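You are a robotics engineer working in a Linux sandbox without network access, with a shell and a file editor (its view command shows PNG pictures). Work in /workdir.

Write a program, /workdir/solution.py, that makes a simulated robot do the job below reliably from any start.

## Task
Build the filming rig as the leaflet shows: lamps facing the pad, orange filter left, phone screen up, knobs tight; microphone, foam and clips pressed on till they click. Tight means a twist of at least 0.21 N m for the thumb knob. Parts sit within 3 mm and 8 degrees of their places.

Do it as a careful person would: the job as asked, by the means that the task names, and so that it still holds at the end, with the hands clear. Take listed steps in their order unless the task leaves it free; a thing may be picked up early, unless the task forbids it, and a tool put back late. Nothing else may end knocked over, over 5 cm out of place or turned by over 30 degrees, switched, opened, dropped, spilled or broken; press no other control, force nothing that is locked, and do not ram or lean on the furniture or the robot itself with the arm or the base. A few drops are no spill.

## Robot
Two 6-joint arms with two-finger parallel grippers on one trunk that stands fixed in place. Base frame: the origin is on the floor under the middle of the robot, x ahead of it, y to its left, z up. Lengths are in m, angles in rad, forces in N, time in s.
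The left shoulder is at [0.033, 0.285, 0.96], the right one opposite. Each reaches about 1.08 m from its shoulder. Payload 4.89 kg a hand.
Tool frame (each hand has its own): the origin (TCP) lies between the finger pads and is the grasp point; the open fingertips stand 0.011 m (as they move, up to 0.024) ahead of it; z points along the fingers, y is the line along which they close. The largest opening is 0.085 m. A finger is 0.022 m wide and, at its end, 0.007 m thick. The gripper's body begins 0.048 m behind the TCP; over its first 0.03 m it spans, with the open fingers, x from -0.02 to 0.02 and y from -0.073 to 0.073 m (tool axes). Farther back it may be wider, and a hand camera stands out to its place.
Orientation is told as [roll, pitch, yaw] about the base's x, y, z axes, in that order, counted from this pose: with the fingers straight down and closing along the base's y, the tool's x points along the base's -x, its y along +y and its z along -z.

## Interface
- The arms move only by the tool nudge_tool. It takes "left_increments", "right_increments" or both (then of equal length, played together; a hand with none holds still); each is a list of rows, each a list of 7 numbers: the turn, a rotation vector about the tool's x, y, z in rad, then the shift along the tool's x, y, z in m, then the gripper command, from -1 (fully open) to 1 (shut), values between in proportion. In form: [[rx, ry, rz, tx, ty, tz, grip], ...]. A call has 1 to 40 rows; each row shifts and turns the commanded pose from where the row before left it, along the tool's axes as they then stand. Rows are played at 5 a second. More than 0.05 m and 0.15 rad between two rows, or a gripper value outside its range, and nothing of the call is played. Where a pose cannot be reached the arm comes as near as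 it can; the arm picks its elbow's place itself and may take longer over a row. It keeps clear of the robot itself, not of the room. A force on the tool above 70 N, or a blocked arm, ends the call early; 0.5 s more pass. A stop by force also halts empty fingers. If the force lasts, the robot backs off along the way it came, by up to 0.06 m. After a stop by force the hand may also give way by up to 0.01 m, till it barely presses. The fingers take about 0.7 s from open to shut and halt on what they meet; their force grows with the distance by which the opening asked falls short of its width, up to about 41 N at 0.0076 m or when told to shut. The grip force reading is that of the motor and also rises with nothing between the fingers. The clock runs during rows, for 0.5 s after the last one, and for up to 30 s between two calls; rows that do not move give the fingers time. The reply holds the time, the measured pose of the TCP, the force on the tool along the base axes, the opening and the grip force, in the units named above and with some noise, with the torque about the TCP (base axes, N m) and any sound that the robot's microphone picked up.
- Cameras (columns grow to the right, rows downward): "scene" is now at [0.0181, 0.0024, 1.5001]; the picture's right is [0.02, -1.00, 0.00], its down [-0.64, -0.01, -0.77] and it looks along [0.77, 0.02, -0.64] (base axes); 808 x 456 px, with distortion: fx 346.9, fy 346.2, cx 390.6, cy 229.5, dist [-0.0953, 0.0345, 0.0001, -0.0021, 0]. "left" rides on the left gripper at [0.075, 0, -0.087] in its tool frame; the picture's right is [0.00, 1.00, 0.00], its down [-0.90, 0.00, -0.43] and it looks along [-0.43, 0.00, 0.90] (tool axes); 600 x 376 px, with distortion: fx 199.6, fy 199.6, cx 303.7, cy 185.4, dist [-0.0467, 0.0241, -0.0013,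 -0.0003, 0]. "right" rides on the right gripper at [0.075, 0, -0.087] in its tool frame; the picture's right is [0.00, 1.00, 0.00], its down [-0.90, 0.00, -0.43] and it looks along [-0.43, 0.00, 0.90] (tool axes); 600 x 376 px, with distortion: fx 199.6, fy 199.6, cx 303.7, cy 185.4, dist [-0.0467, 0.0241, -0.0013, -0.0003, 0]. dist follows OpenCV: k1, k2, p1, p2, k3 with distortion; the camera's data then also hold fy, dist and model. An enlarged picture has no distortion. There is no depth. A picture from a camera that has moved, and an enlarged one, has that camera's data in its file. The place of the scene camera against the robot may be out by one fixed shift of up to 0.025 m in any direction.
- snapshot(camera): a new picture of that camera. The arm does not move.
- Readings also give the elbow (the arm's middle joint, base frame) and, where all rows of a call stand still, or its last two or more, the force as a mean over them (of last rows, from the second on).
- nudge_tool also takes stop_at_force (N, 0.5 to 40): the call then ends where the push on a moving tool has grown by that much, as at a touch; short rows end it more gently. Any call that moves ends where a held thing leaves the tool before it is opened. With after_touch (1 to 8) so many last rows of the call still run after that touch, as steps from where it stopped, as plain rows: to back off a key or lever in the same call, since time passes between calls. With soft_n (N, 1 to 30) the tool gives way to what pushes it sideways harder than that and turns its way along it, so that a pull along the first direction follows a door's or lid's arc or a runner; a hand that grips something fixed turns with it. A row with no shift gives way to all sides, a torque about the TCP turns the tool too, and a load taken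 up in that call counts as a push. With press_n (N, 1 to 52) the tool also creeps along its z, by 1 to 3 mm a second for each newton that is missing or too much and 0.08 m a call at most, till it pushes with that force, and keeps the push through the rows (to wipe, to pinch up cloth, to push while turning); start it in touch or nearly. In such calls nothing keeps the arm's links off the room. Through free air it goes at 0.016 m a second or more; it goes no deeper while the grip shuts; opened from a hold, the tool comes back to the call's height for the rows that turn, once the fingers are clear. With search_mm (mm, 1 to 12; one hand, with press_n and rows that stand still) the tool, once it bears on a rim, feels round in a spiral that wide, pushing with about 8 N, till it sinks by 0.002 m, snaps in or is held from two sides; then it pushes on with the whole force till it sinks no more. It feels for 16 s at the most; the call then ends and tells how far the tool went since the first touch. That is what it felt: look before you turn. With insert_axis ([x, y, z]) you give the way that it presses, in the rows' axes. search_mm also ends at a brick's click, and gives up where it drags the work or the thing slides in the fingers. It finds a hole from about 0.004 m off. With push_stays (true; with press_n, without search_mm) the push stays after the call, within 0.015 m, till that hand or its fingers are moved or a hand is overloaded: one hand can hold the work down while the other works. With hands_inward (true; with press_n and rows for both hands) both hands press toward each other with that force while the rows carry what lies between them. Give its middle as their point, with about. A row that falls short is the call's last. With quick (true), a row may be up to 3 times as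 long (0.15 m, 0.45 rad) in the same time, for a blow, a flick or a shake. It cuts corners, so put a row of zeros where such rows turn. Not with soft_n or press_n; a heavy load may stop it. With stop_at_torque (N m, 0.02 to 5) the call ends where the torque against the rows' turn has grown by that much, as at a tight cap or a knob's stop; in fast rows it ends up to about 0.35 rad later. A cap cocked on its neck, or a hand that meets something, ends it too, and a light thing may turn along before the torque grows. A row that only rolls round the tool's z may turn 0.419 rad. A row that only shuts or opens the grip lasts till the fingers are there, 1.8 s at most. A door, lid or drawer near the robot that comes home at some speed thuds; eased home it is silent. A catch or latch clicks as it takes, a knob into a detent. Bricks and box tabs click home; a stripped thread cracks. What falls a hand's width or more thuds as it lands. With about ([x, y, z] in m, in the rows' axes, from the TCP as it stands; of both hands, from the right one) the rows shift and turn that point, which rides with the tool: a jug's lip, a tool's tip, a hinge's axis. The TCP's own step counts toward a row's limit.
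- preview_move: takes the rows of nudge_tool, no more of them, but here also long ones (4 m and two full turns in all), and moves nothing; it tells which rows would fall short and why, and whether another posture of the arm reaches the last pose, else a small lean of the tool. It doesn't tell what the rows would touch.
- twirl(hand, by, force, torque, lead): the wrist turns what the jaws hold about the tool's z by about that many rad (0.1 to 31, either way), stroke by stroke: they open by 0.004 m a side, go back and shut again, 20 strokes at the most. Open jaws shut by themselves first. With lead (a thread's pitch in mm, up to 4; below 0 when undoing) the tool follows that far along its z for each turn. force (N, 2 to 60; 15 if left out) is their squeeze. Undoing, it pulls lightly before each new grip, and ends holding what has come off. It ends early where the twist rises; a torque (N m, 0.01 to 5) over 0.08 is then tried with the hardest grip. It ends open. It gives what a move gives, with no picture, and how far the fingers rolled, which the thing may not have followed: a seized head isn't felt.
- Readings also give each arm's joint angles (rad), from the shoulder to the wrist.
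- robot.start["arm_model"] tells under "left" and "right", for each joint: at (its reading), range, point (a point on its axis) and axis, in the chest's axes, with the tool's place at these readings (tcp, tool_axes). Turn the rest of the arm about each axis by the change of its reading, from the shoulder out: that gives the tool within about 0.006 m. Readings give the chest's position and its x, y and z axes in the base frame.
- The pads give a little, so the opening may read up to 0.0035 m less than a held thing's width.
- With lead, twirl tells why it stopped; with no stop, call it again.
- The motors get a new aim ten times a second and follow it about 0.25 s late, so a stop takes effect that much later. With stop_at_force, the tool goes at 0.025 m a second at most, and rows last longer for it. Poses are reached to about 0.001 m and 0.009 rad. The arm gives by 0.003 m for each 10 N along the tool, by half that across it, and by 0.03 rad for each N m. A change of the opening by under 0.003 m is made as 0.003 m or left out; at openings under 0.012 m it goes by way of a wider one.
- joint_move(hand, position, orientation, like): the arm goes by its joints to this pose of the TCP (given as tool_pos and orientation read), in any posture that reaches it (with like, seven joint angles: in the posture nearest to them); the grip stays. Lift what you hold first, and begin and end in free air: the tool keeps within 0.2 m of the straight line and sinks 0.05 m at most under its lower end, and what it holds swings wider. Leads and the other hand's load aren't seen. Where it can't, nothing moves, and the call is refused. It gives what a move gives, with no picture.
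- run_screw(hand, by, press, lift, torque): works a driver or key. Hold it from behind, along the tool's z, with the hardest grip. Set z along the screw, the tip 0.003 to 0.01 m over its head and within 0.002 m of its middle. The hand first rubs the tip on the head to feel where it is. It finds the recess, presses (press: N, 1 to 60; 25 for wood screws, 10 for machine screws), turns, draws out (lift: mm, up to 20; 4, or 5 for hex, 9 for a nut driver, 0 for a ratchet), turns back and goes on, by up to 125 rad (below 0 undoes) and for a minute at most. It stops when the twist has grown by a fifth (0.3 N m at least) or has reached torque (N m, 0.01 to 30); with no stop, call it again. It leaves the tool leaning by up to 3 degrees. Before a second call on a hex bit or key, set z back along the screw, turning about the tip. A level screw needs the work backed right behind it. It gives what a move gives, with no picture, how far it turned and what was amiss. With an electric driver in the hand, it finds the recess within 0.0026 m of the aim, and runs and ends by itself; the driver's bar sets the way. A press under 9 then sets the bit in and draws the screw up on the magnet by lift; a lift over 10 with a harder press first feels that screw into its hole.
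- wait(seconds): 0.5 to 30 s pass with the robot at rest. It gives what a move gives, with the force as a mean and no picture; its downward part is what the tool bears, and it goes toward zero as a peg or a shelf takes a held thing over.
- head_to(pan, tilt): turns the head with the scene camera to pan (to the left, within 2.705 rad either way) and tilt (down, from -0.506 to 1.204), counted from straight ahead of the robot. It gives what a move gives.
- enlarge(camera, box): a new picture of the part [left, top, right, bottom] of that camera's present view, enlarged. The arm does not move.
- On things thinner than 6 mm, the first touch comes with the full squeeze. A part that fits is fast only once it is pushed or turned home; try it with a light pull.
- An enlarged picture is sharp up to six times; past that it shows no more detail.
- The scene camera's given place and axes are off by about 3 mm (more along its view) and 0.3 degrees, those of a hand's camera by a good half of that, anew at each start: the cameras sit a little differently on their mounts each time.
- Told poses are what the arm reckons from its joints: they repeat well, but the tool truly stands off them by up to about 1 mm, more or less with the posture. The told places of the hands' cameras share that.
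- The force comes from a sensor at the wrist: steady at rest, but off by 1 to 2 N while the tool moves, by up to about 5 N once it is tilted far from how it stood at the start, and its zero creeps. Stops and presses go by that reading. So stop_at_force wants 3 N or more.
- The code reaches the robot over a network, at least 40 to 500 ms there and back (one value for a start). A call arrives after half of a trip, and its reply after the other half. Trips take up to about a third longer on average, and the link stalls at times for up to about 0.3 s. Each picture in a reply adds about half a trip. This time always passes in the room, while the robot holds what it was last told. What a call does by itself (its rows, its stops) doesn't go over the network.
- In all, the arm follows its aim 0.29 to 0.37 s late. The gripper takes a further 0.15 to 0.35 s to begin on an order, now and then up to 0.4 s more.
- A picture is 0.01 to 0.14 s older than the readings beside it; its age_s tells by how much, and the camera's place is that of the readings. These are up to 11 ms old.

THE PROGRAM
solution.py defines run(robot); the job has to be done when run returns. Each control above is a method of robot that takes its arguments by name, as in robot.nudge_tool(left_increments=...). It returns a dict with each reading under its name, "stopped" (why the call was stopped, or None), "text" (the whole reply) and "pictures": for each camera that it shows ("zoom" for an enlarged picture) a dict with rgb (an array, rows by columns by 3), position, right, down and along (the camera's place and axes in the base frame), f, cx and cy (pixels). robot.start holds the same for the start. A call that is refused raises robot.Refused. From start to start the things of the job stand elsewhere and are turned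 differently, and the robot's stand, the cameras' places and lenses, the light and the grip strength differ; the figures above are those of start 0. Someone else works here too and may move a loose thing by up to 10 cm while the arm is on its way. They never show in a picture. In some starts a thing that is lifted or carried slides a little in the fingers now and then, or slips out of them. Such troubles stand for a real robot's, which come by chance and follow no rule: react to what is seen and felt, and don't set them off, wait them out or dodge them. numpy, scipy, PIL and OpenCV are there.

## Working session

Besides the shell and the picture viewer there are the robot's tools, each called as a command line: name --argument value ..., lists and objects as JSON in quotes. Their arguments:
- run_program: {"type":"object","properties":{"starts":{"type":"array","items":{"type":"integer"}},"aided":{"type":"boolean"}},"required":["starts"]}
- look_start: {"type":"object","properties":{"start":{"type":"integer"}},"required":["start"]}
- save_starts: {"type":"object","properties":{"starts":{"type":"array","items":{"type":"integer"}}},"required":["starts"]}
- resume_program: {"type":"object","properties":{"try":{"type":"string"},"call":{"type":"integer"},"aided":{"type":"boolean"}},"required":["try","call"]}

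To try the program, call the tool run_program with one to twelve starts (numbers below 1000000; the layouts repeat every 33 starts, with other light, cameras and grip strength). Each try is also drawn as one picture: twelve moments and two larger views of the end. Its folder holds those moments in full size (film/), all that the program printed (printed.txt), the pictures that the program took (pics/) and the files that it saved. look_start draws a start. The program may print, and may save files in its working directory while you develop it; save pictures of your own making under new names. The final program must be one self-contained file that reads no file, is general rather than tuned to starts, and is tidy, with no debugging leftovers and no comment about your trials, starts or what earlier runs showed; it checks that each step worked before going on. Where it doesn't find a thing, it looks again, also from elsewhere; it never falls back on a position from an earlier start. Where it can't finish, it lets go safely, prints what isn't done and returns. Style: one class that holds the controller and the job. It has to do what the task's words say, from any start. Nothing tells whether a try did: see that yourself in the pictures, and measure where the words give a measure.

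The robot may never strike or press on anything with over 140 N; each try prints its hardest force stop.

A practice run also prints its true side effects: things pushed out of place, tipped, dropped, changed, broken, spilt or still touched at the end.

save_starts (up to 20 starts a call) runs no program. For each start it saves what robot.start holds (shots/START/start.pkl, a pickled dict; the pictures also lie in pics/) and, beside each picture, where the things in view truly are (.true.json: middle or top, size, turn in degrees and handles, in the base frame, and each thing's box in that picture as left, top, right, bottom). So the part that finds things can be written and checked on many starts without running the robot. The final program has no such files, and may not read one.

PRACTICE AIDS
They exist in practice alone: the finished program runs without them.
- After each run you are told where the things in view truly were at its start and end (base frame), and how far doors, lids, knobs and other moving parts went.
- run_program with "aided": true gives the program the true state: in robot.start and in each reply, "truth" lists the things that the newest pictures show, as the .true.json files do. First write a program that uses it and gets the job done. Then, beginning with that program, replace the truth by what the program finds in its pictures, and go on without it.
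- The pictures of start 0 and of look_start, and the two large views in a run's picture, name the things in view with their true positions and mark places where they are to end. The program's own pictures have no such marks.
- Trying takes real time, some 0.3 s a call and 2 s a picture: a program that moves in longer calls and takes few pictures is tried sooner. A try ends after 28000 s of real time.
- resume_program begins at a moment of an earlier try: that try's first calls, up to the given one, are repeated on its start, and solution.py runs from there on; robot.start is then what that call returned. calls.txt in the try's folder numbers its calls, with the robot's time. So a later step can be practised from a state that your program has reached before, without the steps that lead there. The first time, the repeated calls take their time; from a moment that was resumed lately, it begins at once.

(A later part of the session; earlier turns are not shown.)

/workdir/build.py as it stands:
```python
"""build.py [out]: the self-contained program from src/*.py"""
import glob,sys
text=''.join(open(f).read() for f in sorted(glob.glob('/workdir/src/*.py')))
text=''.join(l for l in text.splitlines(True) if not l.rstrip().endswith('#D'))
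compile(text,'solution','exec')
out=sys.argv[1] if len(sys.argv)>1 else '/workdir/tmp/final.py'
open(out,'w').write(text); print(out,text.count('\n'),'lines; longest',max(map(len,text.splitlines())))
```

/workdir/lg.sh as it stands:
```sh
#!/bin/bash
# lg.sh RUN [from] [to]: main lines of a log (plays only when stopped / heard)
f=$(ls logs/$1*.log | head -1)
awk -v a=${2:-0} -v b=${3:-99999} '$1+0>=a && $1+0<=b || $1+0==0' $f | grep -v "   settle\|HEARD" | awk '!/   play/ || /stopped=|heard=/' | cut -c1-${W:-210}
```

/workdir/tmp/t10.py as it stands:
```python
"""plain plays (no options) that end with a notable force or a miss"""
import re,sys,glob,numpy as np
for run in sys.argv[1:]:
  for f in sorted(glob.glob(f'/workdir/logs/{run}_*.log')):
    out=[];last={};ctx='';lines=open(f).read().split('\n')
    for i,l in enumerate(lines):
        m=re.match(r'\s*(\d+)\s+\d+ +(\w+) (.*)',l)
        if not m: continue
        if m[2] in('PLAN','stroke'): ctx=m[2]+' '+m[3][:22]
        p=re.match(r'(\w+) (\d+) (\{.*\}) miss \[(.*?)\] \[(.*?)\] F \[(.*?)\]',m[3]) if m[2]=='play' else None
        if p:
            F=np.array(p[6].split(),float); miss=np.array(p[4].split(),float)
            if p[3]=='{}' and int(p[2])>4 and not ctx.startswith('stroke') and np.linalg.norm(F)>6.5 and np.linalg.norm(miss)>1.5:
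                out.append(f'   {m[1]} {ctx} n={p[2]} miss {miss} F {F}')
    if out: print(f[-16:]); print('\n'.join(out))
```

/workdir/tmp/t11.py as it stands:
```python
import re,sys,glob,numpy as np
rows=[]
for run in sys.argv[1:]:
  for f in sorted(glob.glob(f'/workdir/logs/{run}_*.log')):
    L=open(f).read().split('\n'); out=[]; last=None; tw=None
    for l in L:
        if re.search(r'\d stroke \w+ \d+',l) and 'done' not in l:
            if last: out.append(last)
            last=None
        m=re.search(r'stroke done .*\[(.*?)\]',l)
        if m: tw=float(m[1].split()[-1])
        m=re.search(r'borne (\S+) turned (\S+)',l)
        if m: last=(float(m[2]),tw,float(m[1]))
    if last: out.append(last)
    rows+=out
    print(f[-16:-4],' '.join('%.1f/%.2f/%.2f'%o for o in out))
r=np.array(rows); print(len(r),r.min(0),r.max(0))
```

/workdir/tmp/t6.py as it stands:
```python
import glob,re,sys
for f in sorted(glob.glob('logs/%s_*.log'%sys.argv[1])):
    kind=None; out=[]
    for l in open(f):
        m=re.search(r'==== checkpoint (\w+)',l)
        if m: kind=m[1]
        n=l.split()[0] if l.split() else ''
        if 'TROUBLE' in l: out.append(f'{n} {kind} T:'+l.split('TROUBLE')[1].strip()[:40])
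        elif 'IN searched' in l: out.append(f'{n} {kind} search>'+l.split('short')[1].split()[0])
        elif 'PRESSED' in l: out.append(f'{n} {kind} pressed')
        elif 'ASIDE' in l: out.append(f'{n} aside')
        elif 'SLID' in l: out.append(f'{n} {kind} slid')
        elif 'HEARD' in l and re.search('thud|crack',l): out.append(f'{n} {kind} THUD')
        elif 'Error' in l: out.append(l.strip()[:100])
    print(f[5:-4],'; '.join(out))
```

```bash
cd /workdir && export OMP_NUM_THREADS=1 PYTHONPATH=.:$PYTHONPATH && rm -f resume.json stopat && W=200 ./lg.sh 043_start184 536 600 | grep -v "told\|RESULT.*2 0\|recheck" | cut -c1-200; python tmp/t10.py 042 | cut -c1-220; python tmp/t11.py 042
```

```text
 537  1240 base 0.80 d [ 0.9 -1.   0.1] r [-0.  -0.   0.4] at [810. 159. 760.] up [0.01 0.   1.  ] low 739.5
 537  1240 RESULT microphone 2 1.00 [ 0.04 -0.17  0.  ] 0.0 deg
 537  1240 RESULT foam 2 1.00 [-0.55 -0.08  0.57] 0.1 deg
 537  1240   shares [0.57 0.8  0.  ] [0.57 0.8  0.  ]
 537  1240 stock bridge at [834. 315. 778.] up [0.02 0.29 0.96] low 760.3 
 541  1272 inspect bridge support 0.94 of [0.94 0.9  0.91 0.94] [0.76 0.7  0.7  0.75] d [-0.2 -0.7  0.2] r [-0.3 -0.2  0.1] at [834. 315. 778.] up [0.02 0.3  0.96] low 760.4
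 541  1272 PLAN bridge 1.64 left True tilt [22.02 15.  ] w 10.40
 545  1280   peek spread 0.37
 545  1280 host upright 2 support 0.93 d [ 0.21  0.51 -0.77] r [ 0.04 -0.1  -0.17] lean [0.02 0.07]
 549  1286   peek spread 0.44
 549  1286 host upright 2 support 0.93 d [ 0.02 -0.44 -1.07] r [ 0.04  0.24 -0.13] lean [-0.06  0.08]
 552  1294 pick bridge left gap 17.4 support 0.92 d [-0.1  0.5  0.1] r [-0.  -0.1  0. ]
 554  1300    play left 14 {'stop_at_force': 7} miss [-1.   0.4  2.9] [ 0.2 -0.  -0.2] F [-0.3  0.5  0.1] open 18.0 stopped=stopped in row 14 (left hand): FORCE
 554  1300 TROUBLE the fingers met something on their way 
 554  1300 ==== checkpoint bridge real 586 cpu 53 MB 374
 559  1311 inspect bridge support 0.88 of [0.88 0.8  0.86 0.88] [0.75 0.59 0.72 0.75] d [-0.2 -0.   0.1] r [ 0.1  0.2 -0.1] at [833. 315. 778.] up [0.02 0.29 0.96] low 760.5
 559  1311 PLAN bridge 2.53 left True tilt [17.19  0.14] w 10.40
 563  1325   peek spread 0.43
 563  1325 host upright 2 support 0.92 d [ 0.03 -0.11 -0.34] r [ 0.07 -0.   -0.18] lean [0.02 0.  ]
 567  1331   peek spread 0.54
 567  1331 host upright 2 support 0.90 d [ 0.18  0.16 -0.14] r [ 0.11 -0.03 -0.11] lean [-0.08 -0.03]
 570  1339 pick bridge left gap 20.4 support 0.92 d [0.2 0.4 0. ] r [-0.   0.  -0.1]
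 575  1349 hold [0.93 0.88 0.87 0.87 0.88 0.92 0.87 0.65 0.48 0.5  0.57 0.58] d [0.2 0.  0.2] r [ 0.  -0.1 -0. ] open 10.4 1 
 577  1356 hold [0.94 0.94] d [ 0.1 -0.  -0.1] r [ 0.1 -0.1 -0. ] open 10.4 2 
 579  1358 hold [0.93 0.93] d [ 0.  -0.1  0. ] r [ 0.1 -0.   0. ] open 10.4 3 
 582  1367    play left 30 {'stop_at_force': 6} miss [ 0.3 -0.2  7.7] [-0.2  0.   0. ] F [0.3 0.8 0.3] open 10.4 stopped=stopped in row 26 (left hand): FORCE
 582  1367 IN short -0.2 off [-0.3 -0.3 -0.2] r [ 0.   0.2 -0. ] F [0.3 0.8 0.3]
 585  1371 RESULT bridge 1 0.91 [-0.21 -0.19 -0.39] 0.2 deg
 585  1371 ==== checkpoint knob real 621 cpu 59 MB 374
042_start184 
042_start202 38.2/0.37/0.37 38.1/0.34/0.31
042_start214 38.6/0.35/0.32 38.3/0.31/0.29
042_start215 38.2/0.37/0.36 38.5/0.37/0.35
042_start216 38.4/0.32/0.32 38.6/0.36/0.34
042_start217 38.4/0.35/0.35 38.3/0.32/0.32
042_start218 38.2/0.34/0.33 38.4/0.39/0.39
042_start219 38.2/0.37/0.35 38.3/0.35/0.34
14 [38.12  0.31  0.29] [38.62  0.39  0.39]
```

run_program --starts '[220,221,222,223,224,225,226,227,228,229,230,231]'

```text
start 220: the program ran to its end; ended at 2350 s after 819 calls; force stops 0; side effects: none; picture: runs/044_start220/film.png
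truly, at the start (base frame, m): rig base middle [0.774, -0.045, 0.76], turned -90.0 degrees; linen stage pad middle [0.868, 0.267, 0.754], turned -88.0 degrees; shoe lamp middle [0.667, 0.15, 0.772], turned -59.0 degrees; lamp battery middle [0.627, 0.244, 0.767], turned -75.0 degrees; orange lamp filter middle [0.745, 0.25, 0.774], turned -90.0 degrees; rig upright middle [0.9, 0.165, 0.834], turned -90.0 degrees; shoe lamp middle [0.642, -0.256, 0.772], turned -1.0 degrees; lamp battery middle [0.818, -0.516, 0.745], turned 10.0 degrees; blue lamp filter middle [0.745, -0.33, 0.774], turned -90.0 degrees; rig upright middle [0.9, -0.245, 0.834], turned -90.0 degrees; phone bridge middle [0.901, 0.371, 0.754], turned -156.0 degrees; phone middle [0.73, -0.435, 0.76], turned 0.0 degrees; microphone middle [0.89, -0.435, 0.792], turned -90.0 degrees; foam windshield middle [0.891, -0.5, 0.761], turned -36.0 degrees; thumb knob middle [0.742, 0.189, 0.757], turned 81.0 degrees; phone clip middle [0.63, 0.314, 0.753], turned -58.0 degrees
truly, at the end (base frame, m): rig base middle [0.774, -0.045, 0.76], turned -90.0 degrees; linen stage pad middle [0.764, -0.045, 0.756], turned 90.0 degrees; shoe lamp middle [0.724, 0.041, 0.774], turned -90.0 degrees; lamp battery middle [0.724, 0.047, 0.794], turned 90.0 degrees; orange lamp filter middle [0.724, 0.029, 0.788], turned 90.0 degrees; rig upright middle [0.804, 0.065, 0.836], turned -92.0 degrees; shoe lamp middle [0.724, -0.13, 0.774], turned 89.0 degrees; lamp battery middle [0.724, -0.135, 0.794], turned -91.0 degrees; blue lamp filter middle [0.724, -0.118, 0.788], turned -91.0 degrees; rig upright middle [0.803, -0.155, 0.836], turned 179.0 degrees; phone bridge middle [0.804, -0.045, 0.906], turned 90.0 degrees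; phone middle [0.804, -0.045, 0.912], turned 90.0 degrees; microphone middle [0.837, -0.1, 0.794], turned -136.0 degrees; foam windshield middle [0.837, -0.1, 0.837], turned 79.0 degrees; thumb knob middle [0.804, 0.065, 0.917], turned -104.0 degrees; phone clip middle [0.804, -0.005, 0.913], turned 90.0 degrees
The rig is built.

start 221: the program ran to its end; ended at 2041 s after 783 calls; force stops 0; side effects: none; picture: runs/044_start221/film.png
truly, at the start (base frame, m): rig base middle [0.796, 0.062, 0.76], turned -2.0 degrees; linen stage pad middle [0.868, 0.367, 0.754], turned -88.0 degrees; shoe lamp middle [0.685, 0.304, 0.772], turned 126.0 degrees; lamp battery middle [0.685, 0.216, 0.759], turned -84.0 degrees; orange lamp filter middle [0.745, 0.35, 0.774], turned -90.0 degrees; rig upright middle [0.9, 0.265, 0.834], turned -90.0 degrees; shoe lamp middle [0.678, -0.058, 0.76], turned -22.0 degrees; lamp battery middle [0.631, -0.304, 0.767], turned 76.0 degrees; blue lamp filter middle [0.745, -0.23, 0.774], turned -90.0 degrees; rig upright middle [0.9, -0.145, 0.834], turned -90.0 degrees; phone bridge middle [0.78, 0.464, 0.764], turned 0.0 degrees; phone middle [0.73, -0.335, 0.76], turned 0.0 degrees; microphone middle [0.89, -0.335, 0.792], turned -90.0 degrees; foam windshield middle [0.826, -0.067, 0.755], turned -15.0 degrees; thumb knob middle [0.769, 0.251, 0.757], turned 80.0 degrees; phone clip middle [0.852, 0.254, 0.753], turned -174.0 degrees
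truly, at the end (base frame, m): rig base middle [0.796, 0.062, 0.76], turned -2.0 degrees; linen stage pad middle [0.796, 0.052, 0.756], turned 178.0 degrees; shoe lamp middle [0.879, 0.01, 0.774], turned 178.0 degrees; lamp battery middle [0.886, 0.01, 0.794], turned 178.0 degrees; orange lamp filter middle [0.721, 0.014, 0.788], turned 179.0 degrees; rig upright middle [0.907, 0.089, 0.836], turned -3.0 degrees; shoe lamp middle [0.709, 0.014, 0.774], turned -2.0 degrees; lamp battery middle [0.703, 0.014, 0.794], turned -2.0 degrees; blue lamp filter middle [0.867, 0.01, 0.788], turned 178.0 degrees; rig upright middle [0.686, 0.095, 0.836], turned -93.0 degrees; phone bridge middle [0.796, 0.092, 0.906], turned -2.0 degrees; phone middle [0.797, 0.092, 0.912], turned 178.0 degrees; microphone middle [0.852, 0.124, 0.794], turned -34.0 degrees; foam windshield middle [0.852, 0.124, 0.837], turned 143.0 degrees; thumb knob middle [0.686, 0.095, 0.917], turned -91.0 degrees; phone clip middle [0.836, 0.09, 0.913], turned 178.0 degrees
The rig is built.

start 222: the program ran to its end; ended at 2032 s after 790 calls; force stops 0; side effects: none; picture: runs/044_start222/film.png
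truly, at the start (base frame, m): rig base middle [0.788, 0.095, 0.76], turned 14.0 degrees; linen stage pad middle [0.868, 0.417, 0.754], turned -88.0 degrees; shoe lamp middle [0.649, 0.306, 0.772], turned 108.0 degrees; lamp battery middle [0.718, 0.345, 0.767], turned -20.0 degrees; orange lamp filter middle [0.745, 0.4, 0.774], turned -90.0 degrees; rig upright middle [0.9, 0.315, 0.834], turned -90.0 degrees; shoe lamp middle [0.66, -0.137, 0.772], turned -92.0 degrees; lamp battery middle [0.63, -0.321, 0.767], turned 100.0 degrees; blue lamp filter middle [0.745, -0.182, 0.774], turned -93.0 degrees; rig upright middle [0.904, -0.105, 0.834], turned -93.0 degrees; phone bridge middle [0.819, 0.532, 0.761], turned -3.0 degrees; phone middle [0.724, -0.286, 0.76], turned -3.0 degrees; microphone middle [0.884, -0.294, 0.792], turned -93.0 degrees; foam windshield middle [0.771, -0.091, 0.765], turned 167.0 degrees; thumb knob middle [0.746, 0.29, 0.757], turned 145.0 degrees; phone clip middle [0.824, 0.266, 0.753], turned 67.0 degrees
truly, at the end (base frame, m): rig base middle [0.788, 0.095, 0.76], turned 14.0 degrees; linen stage pad middle [0.79, 0.085, 0.756], turned -166.0 degrees; shoe lamp middle [0.882, 0.068, 0.774], turned -166.0 degrees; lamp battery middle [0.888, 0.07, 0.794], turned 15.0 degrees; orange lamp filter middle [0.729, 0.029, 0.788], turned -166.0 degrees; rig upright middle [0.887, 0.151, 0.836], turned -167.0 degrees; shoe lamp middle [0.718, 0.026, 0.774], turned 14.0 degrees; lamp battery middle [0.712, 0.025, 0.794], turned 14.0 degrees; blue lamp filter middle [0.87, 0.065, 0.788], turned 14.0 degrees; rig upright middle [0.674, 0.097, 0.836], turned -77.0 degrees; phone bridge middle [0.78, 0.124, 0.906], turned 15.0 degrees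; phone middle [0.78, 0.124, 0.912], turned 15.0 degrees; microphone middle [0.825, 0.171, 0.794], turned 27.0 degrees; foam windshield middle [0.825, 0.171, 0.837], turned 8.0 degrees; thumb knob middle [0.887, 0.151, 0.917], turned 133.0 degrees; phone clip middle [0.819, 0.134, 0.913], turned -166.0 degrees
The rig is built.

start 223: the program ran to its end; ended at 1846 s after 767 calls; force stops 0; side effects: none; picture: runs/044_start223/film.png
truly, at the start (base frame, m): rig base middle [0.772, 0.063, 0.76], turned 24.0 degrees; linen stage pad middle [0.883, 0.377, 0.754], turned -89.0 degrees; shoe lamp middle [0.705, 0.293, 0.772], turned -81.0 degrees; lamp battery middle [0.625, 0.224, 0.759], turned -90.0 degrees; orange lamp filter middle [0.76, 0.362, 0.774], turned -91.0 degrees; rig upright middle [0.913, 0.274, 0.834], turned -91.0 degrees; shoe lamp middle [0.651, -0.165, 0.772], turned 54.0 degrees; lamp battery middle [0.666, -0.108, 0.767], turned 10.0 degrees; blue lamp filter middle [0.752, -0.223, 0.774], turned -94.0 degrees; rig upright middle [0.913, -0.149, 0.834], turned -94.0 degrees; phone bridge middle [0.742, 0.434, 0.76], turned -3.0 degrees; phone middle [0.73, -0.327, 0.76], turned -4.0 degrees; microphone middle [0.889, -0.338, 0.792], turned -94.0 degrees; foam windshield middle [0.889, -0.108, 0.765], turned -100.0 degrees; thumb knob middle [0.763, 0.282, 0.757], turned -91.0 degrees; phone clip middle [0.833, 0.279, 0.757], turned -1.0 degrees
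truly, at the end (base frame, m): rig base middle [0.772, 0.063, 0.76], turned 24.0 degrees; linen stage pad middle [0.776, 0.053, 0.756], turned -156.0 degrees; shoe lamp middle [0.87, 0.052, 0.774], turned -156.0 degrees; lamp battery middle [0.876, 0.055, 0.794], turned 24.0 degrees; orange lamp filter middle [0.726, -0.012, 0.788], turned -156.0 degrees; rig upright middle [0.86, 0.135, 0.836], turned -67.0 degrees; shoe lamp middle [0.715, -0.017, 0.774], turned 24.0 degrees; lamp battery middle [0.709, -0.02, 0.794], turned -156.0 degrees; blue lamp filter middle [0.859, 0.047, 0.788], turned -156.0 degrees; rig upright middle [0.659, 0.045, 0.836], turned -67.0 degrees; phone bridge middle [0.76, 0.09, 0.906], turned 25.0 degrees; phone middle [0.759, 0.09, 0.912], turned 24.0 degrees; microphone middle [0.796, 0.144, 0.794], turned 174.0 degrees; foam windshield middle [0.796, 0.144, 0.837], turned -39.0 degrees; thumb knob middle [0.86, 0.135, 0.917], turned 100.0 degrees; phone clip middle [0.796, 0.107, 0.913], turned -155.0 degrees
The rig is built.

start 224: the program ran to its end; ended at 2757 s after 1157 calls; force stops 0; side effects: none; picture: runs/044_start224/film.png
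truly, at the start (base frame, m): rig base middle [0.911, 0.163, 0.76], turned -86.0 degrees; linen stage pad middle [0.968, 0.467, 0.754], turned -88.0 degrees; shoe lamp middle [0.753, 0.417, 0.772], turned 49.0 degrees; lamp battery middle [0.787, 0.29, 0.745], turned 5.0 degrees; orange lamp filter middle [0.845, 0.45, 0.774], turned -90.0 degrees; rig upright middle [1.0, 0.365, 0.834], turned -90.0 degrees; shoe lamp middle [0.782, -0.08, 0.772], turned -141.0 degrees; lamp battery middle [0.693, -0.173, 0.745], turned -5.0 degrees; blue lamp filter middle [0.845, -0.13, 0.774], turned -90.0 degrees; rig upright middle [1.0, -0.045, 0.834], turned -90.0 degrees; phone bridge middle [0.948, 0.578, 0.754], turned -34.0 degrees; phone middle [0.83, -0.235, 0.76], turned 0.0 degrees; microphone middle [0.99, -0.235, 0.792], turned -90.0 degrees; foam windshield middle [0.952, -0.324, 0.755], turned -11.0 degrees; thumb knob middle [0.865, 0.396, 0.757], turned 111.0 degrees; phone clip middle [0.951, 0.399, 0.757], turned -91.0 degrees
truly, at the end (base frame, m): rig base middle [0.911, 0.163, 0.76], turned -86.0 degrees; linen stage pad middle [0.901, 0.162, 0.756], turned -86.0 degrees; shoe lamp middle [0.855, 0.244, 0.774], turned -86.0 degrees; lamp battery middle [0.855, 0.25, 0.794], turned -86.0 degrees; orange lamp filter middle [0.856, 0.232, 0.788], turned 94.0 degrees; rig upright middle [0.933, 0.274, 0.836], turned -87.0 degrees; shoe lamp middle [0.867, 0.074, 0.774], turned 94.0 degrees; lamp battery middle [0.868, 0.068, 0.794], turned 94.0 degrees; blue lamp filter middle [0.866, 0.086, 0.788], turned -86.0 degrees; rig upright middle [0.949, 0.056, 0.836], turned -86.0 degrees; phone bridge middle [0.941, 0.165, 0.906], turned -85.0 degrees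; phone middle [0.941, 0.166, 0.912], turned -85.0 degrees; microphone middle [0.978, 0.113, 0.794], turned -22.0 degrees; foam windshield middle [0.978, 0.113, 0.837], turned 127.0 degrees; thumb knob middle [0.932, 0.274, 0.917], turned 93.0 degrees; phone clip middle [0.937, 0.205, 0.913], turned -85.0 degrees
The rig is built.

start 225: the program ran to its end; ended at 2180 s after 789 calls; force stops 0; side effects: none; picture: runs/044_start225/film.png
truly, at the start (base frame, m): rig base middle [0.798, 0.065, 0.76], turned -93.0 degrees; linen stage pad middle [0.868, 0.367, 0.754], turned -88.0 degrees; shoe lamp middle [0.644, 0.25, 0.772], turned -16.0 degrees; lamp battery middle [0.861, 0.297, 0.767], turned 158.0 degrees; orange lamp filter middle [0.745, 0.35, 0.774], turned -90.0 degrees; rig upright middle [0.9, 0.265, 0.834], turned -90.0 degrees; shoe lamp middle [0.654, -0.175, 0.772], turned -174.0 degrees; lamp battery middle [0.63, -0.363, 0.767], turned -23.0 degrees; blue lamp filter middle [0.745, -0.23, 0.774], turned -90.0 degrees; rig upright middle [0.9, -0.145, 0.834], turned -90.0 degrees; phone bridge middle [0.825, 0.468, 0.761], turned 163.0 degrees; phone middle [0.73, -0.335, 0.76], turned 0.0 degrees; microphone middle [0.89, -0.335, 0.792], turned -90.0 degrees; foam windshield middle [0.87, -0.376, 0.765], turned 68.0 degrees; thumb knob middle [0.765, 0.283, 0.757], turned 33.0 degrees; phone clip middle [0.82, 0.269, 0.757], turned 0.0 degrees
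truly, at the end (base frame, m): rig base middle [0.798, 0.065, 0.76], turned -93.0 degrees; linen stage pad middle [0.789, 0.066, 0.756], turned -93.0 degrees; shoe lamp middle [0.754, 0.153, 0.774], turned -93.0 degrees; lamp battery middle [0.755, 0.16, 0.794], turned 87.0 degrees; orange lamp filter middle [0.754, 0.142, 0.788], turned 87.0 degrees; rig upright middle [0.835, 0.174, 0.836], turned 175.0 degrees; shoe lamp middle [0.744, -0.017, 0.774], turned 86.0 degrees; lamp battery middle [0.744, -0.023, 0.794], turned 86.0 degrees; blue lamp filter middle [0.745, -0.005, 0.788], turned -94.0 degrees; rig upright middle [0.822, -0.046, 0.836], turned -95.0 degrees; phone bridge middle [0.828, 0.063, 0.906], turned -94.0 degrees; phone middle [0.828, 0.064, 0.912], turned -94.0 degrees; microphone middle [0.859, 0.007, 0.794], turned -180.0 degrees; foam windshield middle [0.859, 0.007, 0.837], turned -153.0 degrees; thumb knob middle [0.835, 0.174, 0.917], turned -24.0 degrees; phone clip middle [0.831, 0.103, 0.913], turned -94.0 degrees
The rig is built.

start 226: the program ran to its end; ended at 2142 s after 831 calls; force stops 0; side effects: none; picture: runs/044_start226/film.png
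truly, at the start (base frame, m): rig base middle [0.8, 0.07, 0.76], turned 17.0 degrees; linen stage pad middle [0.868, 0.367, 0.754], turned -88.0 degrees; shoe lamp middle [0.684, 0.298, 0.772], turned 26.0 degrees; lamp battery middle [0.598, 0.308, 0.745], turned 12.0 degrees; orange lamp filter middle [0.745, 0.35, 0.774], turned -90.0 degrees; rig upright middle [0.9, 0.265, 0.834], turned -90.0 degrees; shoe lamp middle [0.694, -0.157, 0.772], turned -122.0 degrees; lamp battery middle [0.864, -0.202, 0.767], turned 77.0 degrees; blue lamp filter middle [0.755, -0.244, 0.774], turned -84.0 degrees; rig upright middle [0.901, -0.145, 0.834], turned -84.0 degrees; phone bridge middle [0.78, 0.464, 0.764], turned 0.0 degrees; phone middle [0.75, -0.35, 0.76], turned 6.0 degrees; microphone middle [0.91, -0.335, 0.792], turned -84.0 degrees; foam windshield middle [0.892, -0.262, 0.765], turned 30.0 degrees; thumb knob middle [0.752, 0.232, 0.757], turned -87.0 degrees; phone clip middle [0.821, 0.299, 0.757], turned 66.0 degrees
truly, at the end (base frame, m): rig base middle [0.8, 0.07, 0.76], turned 17.0 degrees; linen stage pad middle [0.803, 0.06, 0.756], turned -163.0 degrees; shoe lamp middle [0.896, 0.047, 0.774], turned -163.0 degrees; lamp battery middle [0.901, 0.049, 0.794], turned 17.0 degrees; orange lamp filter middle [0.745, 0.002, 0.788], turned -163.0 degrees; rig upright middle [0.897, 0.131, 0.836], turned 106.0 degrees; shoe lamp middle [0.733, -0.002, 0.774], turned 17.0 degrees; lamp battery middle [0.727, -0.003, 0.794], turned 17.0 degrees; blue lamp filter middle [0.884, 0.044, 0.788], turned -163.0 degrees; rig upright middle [0.686, 0.067, 0.836], turned -164.0 degrees; phone bridge middle [0.791, 0.1, 0.906], turned 17.0 degrees; phone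 middle [0.791, 0.1, 0.912], turned 17.0 degrees; microphone middle [0.834, 0.147, 0.794], turned -4.0 degrees; foam windshield middle [0.834, 0.147, 0.837], turned -78.0 degrees; thumb knob middle [0.897, 0.131, 0.917], turned 63.0 degrees; phone clip middle [0.829, 0.111, 0.913], turned 17.0 degrees
The rig is built.

start 227: the program ran to its end; ended at 2200 s after 890 calls; force stops 0; side effects: none; picture: runs/044_start227/film.png
truly, at the start (base frame, m): rig base middle [0.777, 0.043, 0.76], turned 4.0 degrees; linen stage pad middle [0.867, 0.374, 0.754], turned -84.0 degrees; shoe lamp middle [0.668, 0.291, 0.772], turned -64.0 degrees; lamp battery middle [0.661, 0.391, 0.767], turned -175.0 degrees; orange lamp filter middle [0.746, 0.347, 0.774], turned -85.0 degrees; rig upright middle [0.907, 0.275, 0.834], turned -85.0 degrees; shoe lamp middle [0.661, -0.199, 0.772], turned -90.0 degrees; lamp battery middle [0.692, -0.28, 0.767], turned -130.0 degrees; blue lamp filter middle [0.751, -0.242, 0.774], turned -87.0 degrees; rig upright middle [0.901, -0.149, 0.834], turned -87.0 degrees; phone bridge middle [0.854, 0.457, 0.761], turned -15.0 degrees; phone middle [0.741, -0.348, 0.76], turned 3.0 degrees; microphone middle [0.901, -0.339, 0.792], turned -87.0 degrees; foam windshield middle [0.916, -0.454, 0.757], turned -128.0 degrees; thumb knob middle [0.738, 0.296, 0.757], turned 117.0 degrees; phone clip middle [0.798, 0.239, 0.757], turned 113.0 degrees
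truly, at the end (base frame, m): rig base middle [0.777, 0.043, 0.76], turned 4.0 degrees; linen stage pad middle [0.778, 0.033, 0.756], turned -176.0 degrees; shoe lamp middle [0.866, -0.001, 0.774], turned -177.0 degrees; lamp battery middle [0.872, -0.001, 0.794], turned 3.0 degrees; orange lamp filter middle [0.708, -0.011, 0.788], turned -176.0 degrees; rig upright middle [0.885, 0.08, 0.836], turned -177.0 degrees; shoe lamp middle [0.695, -0.011, 0.774], turned 3.0 degrees; lamp battery middle [0.689, -0.012, 0.794], turned -177.0 degrees; blue lamp filter middle [0.854, -0.002, 0.788], turned 3.0 degrees; rig upright middle [0.666, 0.066, 0.836], turned -87.0 degrees; phone bridge middle [0.776, 0.073, 0.906], turned -176.0 degrees; phone middle [0.775, 0.074, 0.912], turned 4.0 degrees; microphone middle [0.828, 0.111, 0.794], turned -63.0 degrees; foam windshield middle [0.828, 0.111, 0.837], turned -9.0 degrees; thumb knob middle [0.667, 0.066, 0.917], turned -32.0 degrees; phone clip middle [0.815, 0.076, 0.913], turned 4.0 degrees
The rig is built.

start 228: the program ran to its end; ended at 1958 s after 821 calls; force stops 0; side effects: none; picture: runs/044_start228/film.png
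truly, at the start (base frame, m): rig base middle [0.759, -0.001, 0.76], turned 13.0 degrees; linen stage pad middle [0.883, 0.32, 0.754], turned -83.0 degrees; shoe lamp middle [0.699, 0.221, 0.772], turned 109.0 degrees; lamp battery middle [0.615, 0.176, 0.759], turned 45.0 degrees; orange lamp filter middle [0.762, 0.292, 0.774], turned -85.0 degrees; rig upright middle [0.924, 0.222, 0.834], turned -85.0 degrees; shoe lamp middle [0.717, -0.258, 0.772], turned 65.0 degrees; lamp battery middle [0.906, -0.135, 0.745], turned 51.0 degrees; blue lamp filter middle [0.761, -0.294, 0.774], turned -87.0 degrees; rig upright middle [0.912, -0.202, 0.834], turned -87.0 degrees; phone bridge middle [0.936, 0.402, 0.759], turned -7.0 degrees; phone middle [0.75, -0.4, 0.76], turned 3.0 degrees; microphone middle [0.91, -0.392, 0.792], turned -87.0 degrees; foam windshield middle [0.741, -0.193, 0.765], turned 53.0 degrees; thumb knob middle [0.781, 0.233, 0.757], turned 70.0 degrees; phone clip middle [0.615, 0.307, 0.748], turned -6.0 degrees
truly, at the end (base frame, m): rig base middle [0.759, -0.001, 0.76], turned 13.0 degrees; linen stage pad middle [0.761, -0.011, 0.756], turned -167.0 degrees; shoe lamp middle [0.852, -0.03, 0.774], turned -167.0 degrees; lamp battery middle [0.681, -0.071, 0.794], turned 13.0 degrees; orange lamp filter middle [0.698, -0.067, 0.788], turned -167.0 degrees; rig upright middle [0.859, 0.054, 0.836], turned -78.0 degrees; shoe lamp middle [0.687, -0.069, 0.774], turned 13.0 degrees; lamp battery middle [0.858, -0.028, 0.794], turned 12.0 degrees; blue lamp filter middle [0.841, -0.032, 0.788], turned -167.0 degrees; rig upright middle [0.644, 0.003, 0.836], turned -78.0 degrees; phone bridge middle [0.752, 0.029, 0.906], turned 14.0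 degrees; phone middle [0.751, 0.029, 0.912], turned 14.0 degrees; microphone middle [0.797, 0.074, 0.794], turned -92.0 degrees; foam windshield middle [0.797, 0.074, 0.837], turned 50.0 degrees; thumb knob middle [0.859, 0.054, 0.917], turned 168.0 degrees; phone clip middle [0.713, 0.019, 0.913], turned 13.0 degrees
The rig is built.

start 229: the program ran to its end; ended at 2464 s after 876 calls; force stops 0; side effects: none; picture: runs/044_start229/film.png
truly, at the start (base frame, m): rig base middle [0.856, 0.186, 0.76], turned -175.0 degrees; linen stage pad middle [0.917, 0.49, 0.754], turned -83.0 degrees; shoe lamp middle [0.715, 0.334, 0.772], turned 174.0 degrees; lamp battery middle [0.652, 0.424, 0.745], turned -79.0 degrees; orange lamp filter middle [0.796, 0.461, 0.774], turned -85.0 degrees; rig upright middle [0.958, 0.391, 0.834], turned -85.0 degrees; shoe lamp middle [0.734, -0.081, 0.772], turned -158.0 degrees; lamp battery middle [0.806, -0.281, 0.767], turned 90.0 degrees; blue lamp filter middle [0.795, -0.13, 0.774], turned -90.0 degrees; rig upright middle [0.95, -0.045, 0.834], turned -90.0 degrees; phone bridge middle [0.786, 0.577, 0.76], turned -21.0 degrees; phone middle [0.78, -0.235, 0.76], turned 0.0 degrees; microphone middle [0.94, -0.235, 0.792], turned -90.0 degrees; foam windshield middle [0.66, -0.134, 0.761], turned -55.0 degrees; thumb knob middle [0.795, 0.396, 0.757], turned -141.0 degrees; phone clip middle [0.889, 0.33, 0.748], turned 87.0 degrees
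truly, at the end (base frame, m): rig base middle [0.857, 0.186, 0.76], turned -175.0 degrees; linen stage pad middle [0.856, 0.197, 0.756], turned 5.0 degrees; shoe lamp middle [0.936, 0.243, 0.774], turned -175.0 degrees; lamp battery middle [0.942, 0.244, 0.794], turned 5.0 degrees; orange lamp filter middle [0.925, 0.243, 0.788], turned -175.0 degrees; rig upright middle [0.969, 0.166, 0.836], turned -86.0 degrees; shoe lamp middle [0.767, 0.229, 0.774], turned 5.0 degrees; lamp battery middle [0.761, 0.228, 0.794], turned 5.0 degrees; blue lamp filter middle [0.78, 0.229, 0.788], turned -175.0 degrees; rig upright middle [0.749, 0.147, 0.836], turned 4.0 degrees; phone bridge middle [0.859, 0.157, 0.906], turned 5.0 degrees; phone middle [0.859, 0.157, 0.912], turned 5.0 degrees; microphone middle [0.807, 0.118, 0.794], turned -85.0 degrees; foam windshield middle [0.807, 0.118, 0.837], turned -147.0 degrees; thumb knob middle [0.749, 0.147, 0.917], turned -6.0 degrees; phone clip middle [0.899, 0.161, 0.913], turned 5.0 degrees
The rig is built.

start 230: the program ran to its end; ended at 1915 s after 862 calls; force stops 0; side effects: none; picture: runs/044_start230/film.png
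truly, at the start (base frame, m): rig base middle [0.832, 0.036, 0.76], turned -1.0 degrees; linen stage pad middle [0.931, 0.317, 0.754], turned -85.0 degrees; shoe lamp middle [0.693, 0.231, 0.772], turned 139.0 degrees; lamp battery middle [0.669, 0.182, 0.759], turned -129.0 degrees; orange lamp filter middle [0.809, 0.295, 0.774], turned -87.0 degrees; rig upright middle [0.967, 0.217, 0.834], turned -87.0 degrees; shoe lamp middle [0.669, -0.236, 0.764], turned 84.0 degrees; lamp battery middle [0.974, -0.433, 0.767], turned 18.0 degrees; blue lamp filter middle [0.806, -0.295, 0.774], turned -87.0 degrees; rig upright middle [0.956, -0.202, 0.834], turned -87.0 degrees; phone bridge middle [0.773, 0.401, 0.754], turned 174.0 degrees; phone middle [0.796, -0.401, 0.76], turned 3.0 degrees; microphone middle [0.956, -0.393, 0.792], turned -87.0 degrees; foam windshield middle [0.922, -0.165, 0.765], turned -171.0 degrees; thumb knob middle [0.843, 0.202, 0.757], turned 62.0 degrees; phone clip middle [0.793, 0.243, 0.757], turned -2.0 degrees
truly, at the end (base frame, m): rig base middle [0.832, 0.036, 0.76], turned -1.0 degrees; linen stage pad middle [0.832, 0.026, 0.756], turned 179.0 degrees; shoe lamp middle [0.746, -0.012, 0.774], turned -1.0 degrees; lamp battery middle [0.74, -0.012, 0.794], turned 178.0 degrees; orange lamp filter middle [0.758, -0.012, 0.788], turned 179.0 degrees; rig upright middle [0.943, 0.063, 0.836], turned -93.0 degrees; shoe lamp middle [0.916, -0.016, 0.774], turned 178.0 degrees; lamp battery middle [0.922, -0.016, 0.794], turned -2.0 degrees; blue lamp filter middle [0.903, -0.015, 0.788], turned 178.0 degrees; rig upright middle [0.723, 0.069, 0.836], turned -3.0 degrees; phone bridge middle [0.833, 0.066, 0.906], turned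 179.0 degrees; phone middle [0.833, 0.067, 0.912], turned 179.0 degrees; microphone middle [0.889, 0.099, 0.794], turned 9.0 degrees; foam windshield middle [0.889, 0.099, 0.837], turned -35.0 degrees; thumb knob middle [0.943, 0.063, 0.917], turned 8.0 degrees; phone clip middle [0.793, 0.067, 0.913], turned -1.0 degrees
The rig is built.

start 231: the program ran to its end; ended at 2269 s after 834 calls; force stops 0; side effects: none; picture: runs/044_start231/film.png
truly, at the start (base frame, m): rig base middle [0.824, 0.054, 0.76], turned -90.0 degrees; linen stage pad middle [0.934, 0.349, 0.754], turned -3.0 degrees; shoe lamp middle [0.675, 0.228, 0.772], turned 144.0 degrees; lamp battery middle [0.69, 0.316, 0.767], turned 59.0 degrees; orange lamp filter middle [0.795, 0.348, 0.774], turned -91.0 degrees; rig upright middle [0.949, 0.261, 0.834], turned -91.0 degrees; shoe lamp middle [0.722, -0.174, 0.772], turned 73.0 degrees; lamp battery middle [0.844, -0.424, 0.745], turned 82.0 degrees; blue lamp filter middle [0.795, -0.23, 0.774], turned -90.0 degrees; rig upright middle [0.95, -0.145, 0.834], turned -90.0 degrees; phone bridge middle [0.831, 0.462, 0.764], turned -1.0 degrees; phone middle [0.78, -0.335, 0.76], turned 0.0 degrees; microphone middle [0.94, -0.335, 0.792], turned -90.0 degrees; foam windshield middle [0.94, -0.245, 0.765], turned -90.0 degrees; thumb knob middle [0.748, 0.266, 0.757], turned -173.0 degrees; phone clip middle [0.811, 0.206, 0.752], turned 79.0 degrees
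truly, at the end (base frame, m): rig base middle [0.824, 0.054, 0.76], turned -90.0 degrees; linen stage pad middle [0.814, 0.054, 0.756], turned 89.0 degrees; shoe lamp middle [0.775, 0.14, 0.774], turned -90.0 degrees; lamp battery middle [0.776, 0.146, 0.794], turned 90.0 degrees; orange lamp filter middle [0.775, 0.127, 0.788], turned 90.0 degrees; rig upright middle [0.855, 0.164, 0.836], turned -1.0 degrees; shoe lamp middle [0.774, -0.03, 0.774], turned 90.0 degrees; lamp battery middle [0.774, -0.037, 0.794], turned 90.0 degrees; blue lamp filter middle [0.774, -0.018, 0.788], turned -90.0 degrees; rig upright middle [0.854, -0.055, 0.836], turned -1.0 degrees; phone bridge middle [0.855, 0.054, 0.906], turned -90.0 degrees; phone middle [0.855, 0.055, 0.912], turned -90.0 degrees; microphone middle [0.888, -0.001, 0.794], turned 160.0 degrees; foam windshield middle [0.888, -0.001, 0.837], turned -44.0 degrees; thumb knob middle [0.855, 0.164, 0.917], turned 82.0 degrees; phone clip middle [0.855, 0.094, 0.913], turned -90.0 degrees
The rig is built.
```

```bash
cd /workdir && export OMP_NUM_THREADS=1 PYTHONPATH=.:$PYTHONPATH && python tmp/t6.py 044 | cut -c1-700 && grep -n "SUNK" logs/044*.log; python tmp/t10.py 044 | cut -c1-300; python tmp/t11.py 044 | tail -1; cp -r src src_bak_044; python build.py tmp/final_044.py
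```

```text
044_start220 152 lamp slid; 664 phone T:it slipped out of the fingers; 758 clip slid
044_start221 85 microphone slid; 757 clip slid
044_start222 120 foam THUD; 121 foam T:it slipped in the fingers; 123 foam T:it slipped out of the fingers; 267 battery slid; 434 bridge T:no grip serves; 438 bridge T:no grip serves
044_start223 79 microphone slid; 135 lamp T:it is not where it was
044_start224 53 base T:it slipped out of the fingers; 108 pad slid; 176 foam slid; 184 foam slid; 246 lamp T:it is not where it was; 300 lamp slid; 332 battery slid; 564 bridge T:it slipped out of the fingers; 613 bridge slid; 1121 clip slid
044_start225 150 lamp slid; 273 battery slid
044_start226 61 base slid; 157 lamp T:it is not where it was; 432 upright slid; 472 bridge slid
044_start227 92 microphone slid; 139 foam slid; 417 bridge T:it slipped out of the fingers; 632 knob T:it is not where it was
044_start228 190 lamp slid; 283 battery slid; 319 orange slid
044_start229 165 lamp T:it is not where it was
044_start230 102 microphone search>0.9
044_start231 241 battery slid; 714 clip T:no grip serves; 739 clip T:the arm was held up on its way
logs/044_start226.log:693: 432  1077 SUNK 24.6
logs/044_start228.log:516: 319   724 SUNK 8.4
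24 [37.91  0.32  0.3 ] [38.61  0.46  0.48]
tmp/final_044.py 2239 lines; longest 130
```

```bash
cd /workdir && export OMP_NUM_THREADS=1 PYTHONPATH=.:$PYTHONPATH && W=220 ./lg.sh 044_start231 705 800 | grep -v "told\|RESULT.* 2 [01]\|recheck" | cut -c1-260; echo; W=220 ./lg.sh 044_start222 428 500 | grep -v "told\|RESULT.* 2 [01]\|recheck" | cut -c1-200
```

```text
   0     0 ==== checkpoint base real 16 cpu 8 MB 187
 705  1903    play right 19 {'stop_at_force': 24} miss [ 0.6 -0.3 15.5] [ 0.2 -0.2  0. ] F [-2.3 -0.2  4. ] open 71.3 stopped=stopped in row 18 (right hand): FORCE heard=snap
 705  1903 PUSHED 24 [-2.3 -0.2  4. ]
 709  1908 RESULT right clip 1 0.78 [ 0.9  -0.38 -0.06] 0.2 deg
 709  1908 ==== checkpoint clip real 1197 cpu 121 MB 368
 714  1926 inspect clip support 0.73 of [0.56 0.73 0.64 0.62 0.58] [0.39 0.6  0.51 0.48 0.45] d [ 0.8 -0.5  3.3] r [15.3 -3.1  0.5] at [812. 208. 752.] up [-0.27 -0.   -0.96] low 741.4
 714  1926 TROUBLE no grip serves 
 714  1926 ==== checkpoint clip real 1210 cpu 124 MB 368
 718  1937 inspect clip support 1.00 of [0.69 0.58 1.   0.75 0.99] [0.6  0.48 0.95 0.6  0.93] d [-0.6 -2.5  0.4] r [16.3 -2.4 -0. ] at [811. 206. 753.] up [-0.53  0.01 -0.85] low 740.6
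 718  1937 PLAN left clip 4.76 left False tilt [57.96  0.  ] w 71.00
 721  1947 pick clip left gap 85.0 support 1.00 d [ 0.2  0.2 -0.1] r [-0.2 -0.  -0.3]
 726  1959 hold [0.98 0.98] d [-0.3 -0.1  0.3] r [ 0.2 -0.  -0.1] open 71.3 1 
 729  1970 hold [1. 1.] d [-0.7 -0.2  0.6] r [ 0.   0.3 -0. ] open 71.3 2 
 731  1976    play left 18 {'stop_at_force': 4} miss [ 0.2 -0.   3.2] [-0.1 -0.1  0.2] F [-0.5 -0.4  0.6] open 71.3 stopped=stopped in row 15 (left hand): FORCE
 731  1976 PUT off [-0.2  0.2 -0.1] r [-0.2 -0.   0.2] F [-0.5 -0.4  0.6]
 737  1988 inspect clip support 0.81 of [0.7  0.81] [0.58 0.69] d [ 0.2 -0.6  0.9] r [ -90.2 -155.5    1. ] at [716. 259. 757.] up [1.   0.   0.01] low 748.9
 737  1988 PLAN left clip 2.20 left True tilt [59.41 30.17] w 71.00
 739  1996 TROUBLE the arm was held up on its way 
 739  1996 ==== checkpoint clip real 1252 cpu 132 MB 368
 771  2071 rig [0.8  0.79] d [ 0.  -0.1 -0.7] r [-0.   0.2  0.2]
 775  2112 base 0.81 d [0.6 0.1 0. ] r [-0.   0.   0.1] at [826.  55. 760.] up [-0.  0.  1.] low 740.2
 782  2129 RESULT microphone 3 1.00 [-0.13  1.13  0.  ] 0.4 deg
 788  2137 RESULT foam 3 1.00 [-0.02 -0.62 -1.15] 0.0 deg
 793  2154 inspect clip support 0.88 of [0.87 0.88] [0.76 0.78] d [ 0.3  0.4 -0.6] r [-0.8  0.1  0.2] at [716. 259. 756.] up [ 1.   -0.    0.02] low 748.1
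 793  2154 PLAN left clip 2.45 right True tilt [43.7  44.99] w 71.00
 797  2171 pick clip right gap 85.0 support 0.92 d [-0.8 -0.7 -0.6] r [ 0.1 -0.  -0.2]

   0     0 ==== checkpoint base real 21 cpu 6 MB 187
 429  1020 RESULT left upright 1 0.96 [-0.15  0.03 -0.46] 0.3 deg
 429  1020 ==== checkpoint bridge real 788 cpu 114 MB 372
 434  1036 inspect bridge support 0.89 of [0.88 0.89 0.88 0.89] [0.84 0.85 0.83 0.85] d [-0.4 -0.4  1.1] r [-1.  -0.4 -0. ] at [819. 532. 761.] up [ 0.03 -0.21  0.98] low 746.0
 434  1036 TROUBLE no grip serves 
 434  1036 ==== checkpoint bridge real 799 cpu 118 MB 372
 438  1046 inspect bridge support 0.88 of [0.88 0.88 0.83 0.88] [0.8  0.8  0.76 0.8 ] d [0.2 0.  0.2] r [ 0.1 -0.  -0. ] at [819. 532. 762.] up [ 0.03 -0.21  0.98] low 746.2
 438  1046 TROUBLE no grip serves 
 438  1046 ==== checkpoint bridge real 811 cpu 123 MB 372
 442  1058 inspect bridge support 0.88 of [0.87 0.88 0.82 0.87] [0.82 0.82 0.77 0.82] d [-0.3 -0.1  0.7] r [-0.  -0.3  0. ] at [819. 532. 762.] up [ 0.04 -0.21  0.98] low 746.7
 442  1058 PLAN bridge 1.87 left True tilt [34.23 30.  ] w 10.40
 446  1069   peek spread 0.50
 446  1069 host upright 2 support 0.88 d [-0.4  -0.15 -0.44] r [-0.05  0.17  0.07] lean [ 0.11 -0.1 ]
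 450  1077   peek spread 0.49
 450  1077 host upright 2 support 0.90 d [-0.59 -1.21 -0.1 ] r [ 0.12  0.22 -0.04] lean [0.   0.37]
 454  1093 pick bridge left gap 30.4 support 0.95 d [-0.6  0.1 -0.3] r [-0.   0.3 -0.1]
 460  1105 hold [0.99 0.99] d [ 0.1 -0.1  0. ] r [-0.  -0.3  0.1] open 10.4 1 
 463  1120 hold [0.96 0.96] d [ 0.1 -0.1  0.1] r [ 0.  -0.1  0. ] open 10.4 2 
 465  1122 hold [0.96 0.96] d [ 0.  -0.   0.1] r [ 0.1 -0.   0. ] open 10.4 3 
 470  1136    play left 30 {'stop_at_force': 6} miss [-0.1 -0.3  7.5] [ 0.2  0.1 -0.2] F [-0.9  1.2  2.8] open 10.4 stopped=stopped in row 27 (left hand): FORCE
 470  1136 IN short -0.4 off [-0.1 -0.3 -0.4] r [ 0.3  0.1 -0.2] F [-0.9  1.2  2.8]
 473  1140 RESULT bridge 1 0.93 [-0.15 -0.32 -0.27] 0.4 deg
 473  1140 ==== checkpoint knob real 858 cpu 129 MB 372
 478  1158 inspect knob support 0.97 of [0.97 0.95] [0.87 0.86] d [0.4 0.  0.1] r [-0.3 -0.3 -0.2] at [829. -99. 757.] up [ 0.01 -0.    1.  ] low 748.0
 478  1158 PLAN left knob 0.22 right True tilt [0.47 0.15] w 31.80
 481  1164 pick knob right gap 51.8 support 1.00 d [ 0.1 -0.1 -0. ] r [ 0.  -0.  -0.1]
 487  1177 hold [0.96 0.96] d [-0.7  0.1 -0.3] r [0.1 0.1 0. ] open 31.6 1 
 491  1185   peek spread 0.52
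 491  1185 host upright 2 support 0.91 d [ 0.54 -0.17  0.09] r [-0.07 -0.01  0.18] lean [ 0.11 -0.03]
 493  1188 hold [0.97 0.97] d [-0.1 -0.   0.1] r [ 0.2 -0.2  0. ] open 31.6 4 
 495  1189 hold [0.97 0.97] d [-0. -0.  0.] r [ 0.3 -0.2 -0. ] open 31.6 5 
 498  1197    play right 19 {'stop_at_force': 6} miss [0.7 0.4 7.5] [-0.3  0.   0. ] F [-0.3  0.5  1.5] open 31.6 stopped=stopped in row 16 (right hand): FORCE
 498  1197 IN short -0.5 off [ 0.2  0.7 -0.5] r [-0.2 -0.2  0. ] F [-0.3  0.5  1.5]
```

```bash
cd /workdir && grep -n "^ 73[789]\|^ 74[01]" logs/044_start231.log | cut -c1-300; sed -n 737,741p runs/044_start231/calls.txt; grep -n '#D' src/m_class.py src/n_plan.py | grep -i "play\|travel\|follow" | cut -c1-330; ls runs/044_start231; grep "base 0" logs/044_start231.log | cut -c1-160
```

```text
1151: 737  1988   told [-0.37 -0.88 -0.4 ] [ 0.04 -0.05  0.09]
1152: 737  1988 inspect clip support 0.81 of [0.7  0.81] [0.58 0.69] d [ 0.2 -0.6  0.9] r [ -90.2 -155.5    1. ] at [716. 259. 757.] up [1.   0.   0.01] low 748.9
1153: 737  1988 PLAN left clip 2.20 left True tilt [59.41 30.17] w 71.00
1154: 738  1992    play left 1 {} miss [0.4 0.  0.1] [-0.2  0.1 -0.1] F [-2.2 -0.9 -1. ] open 85.1 
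1155: 739  1996    play left 19 {} miss [ 5.  -1.4 66.6] [-0.4  4.6 -1.2] F [-1.5  1.  -1.3] open 85.1 
1156: 739  1996 TROUBLE the arm was held up on its way 
1157: 739  1996 ==== checkpoint clip real 1252 cpu 132 MB 368
1158: 740  2002    play left 25 {} miss [ 0.5 -0.9  0. ] [0.  0.1 0.1] F [ 0.  -0.7 -0.2] open 85.1 
1159: 741  2006    play right 16 {} miss [1.2 0.6 0.9] [ 0.2 -0.4  0.1] F [-0.8 -0.4  0.8] open 85.1 
737 1988.4 s enlarge
738 1991.6 s nudge_tool
739 1995.5 s nudge_tool
740 2001.6 s nudge_tool
741 2005.8 s nudge_tool
src/m_class.py:55:            log("   play", hand.name, len(chunk), options, brief(self, hand, chain[-1]))  #D
calls.txt
ck
film
film.png
ov
pics
printed.txt
solution.py
  38   100 base 0.92 d [-0.1 -0.1  0.4] r [-0. -0. -0.] at [825.  54. 761.] up [0. 0. 1.] low 740.8
 775  2112 base 0.81 d [0.6 0.1 0. ] r [-0.   0.   0.1] at [826.  55. 760.] up [-0.  0.  1.] low 740.2
 825  2238 base 0.85 d [0.1 0.8 0.1] r [-0.  0.  0.] at [824.  55. 760.] up [0. 0. 1.] low 740.0
```

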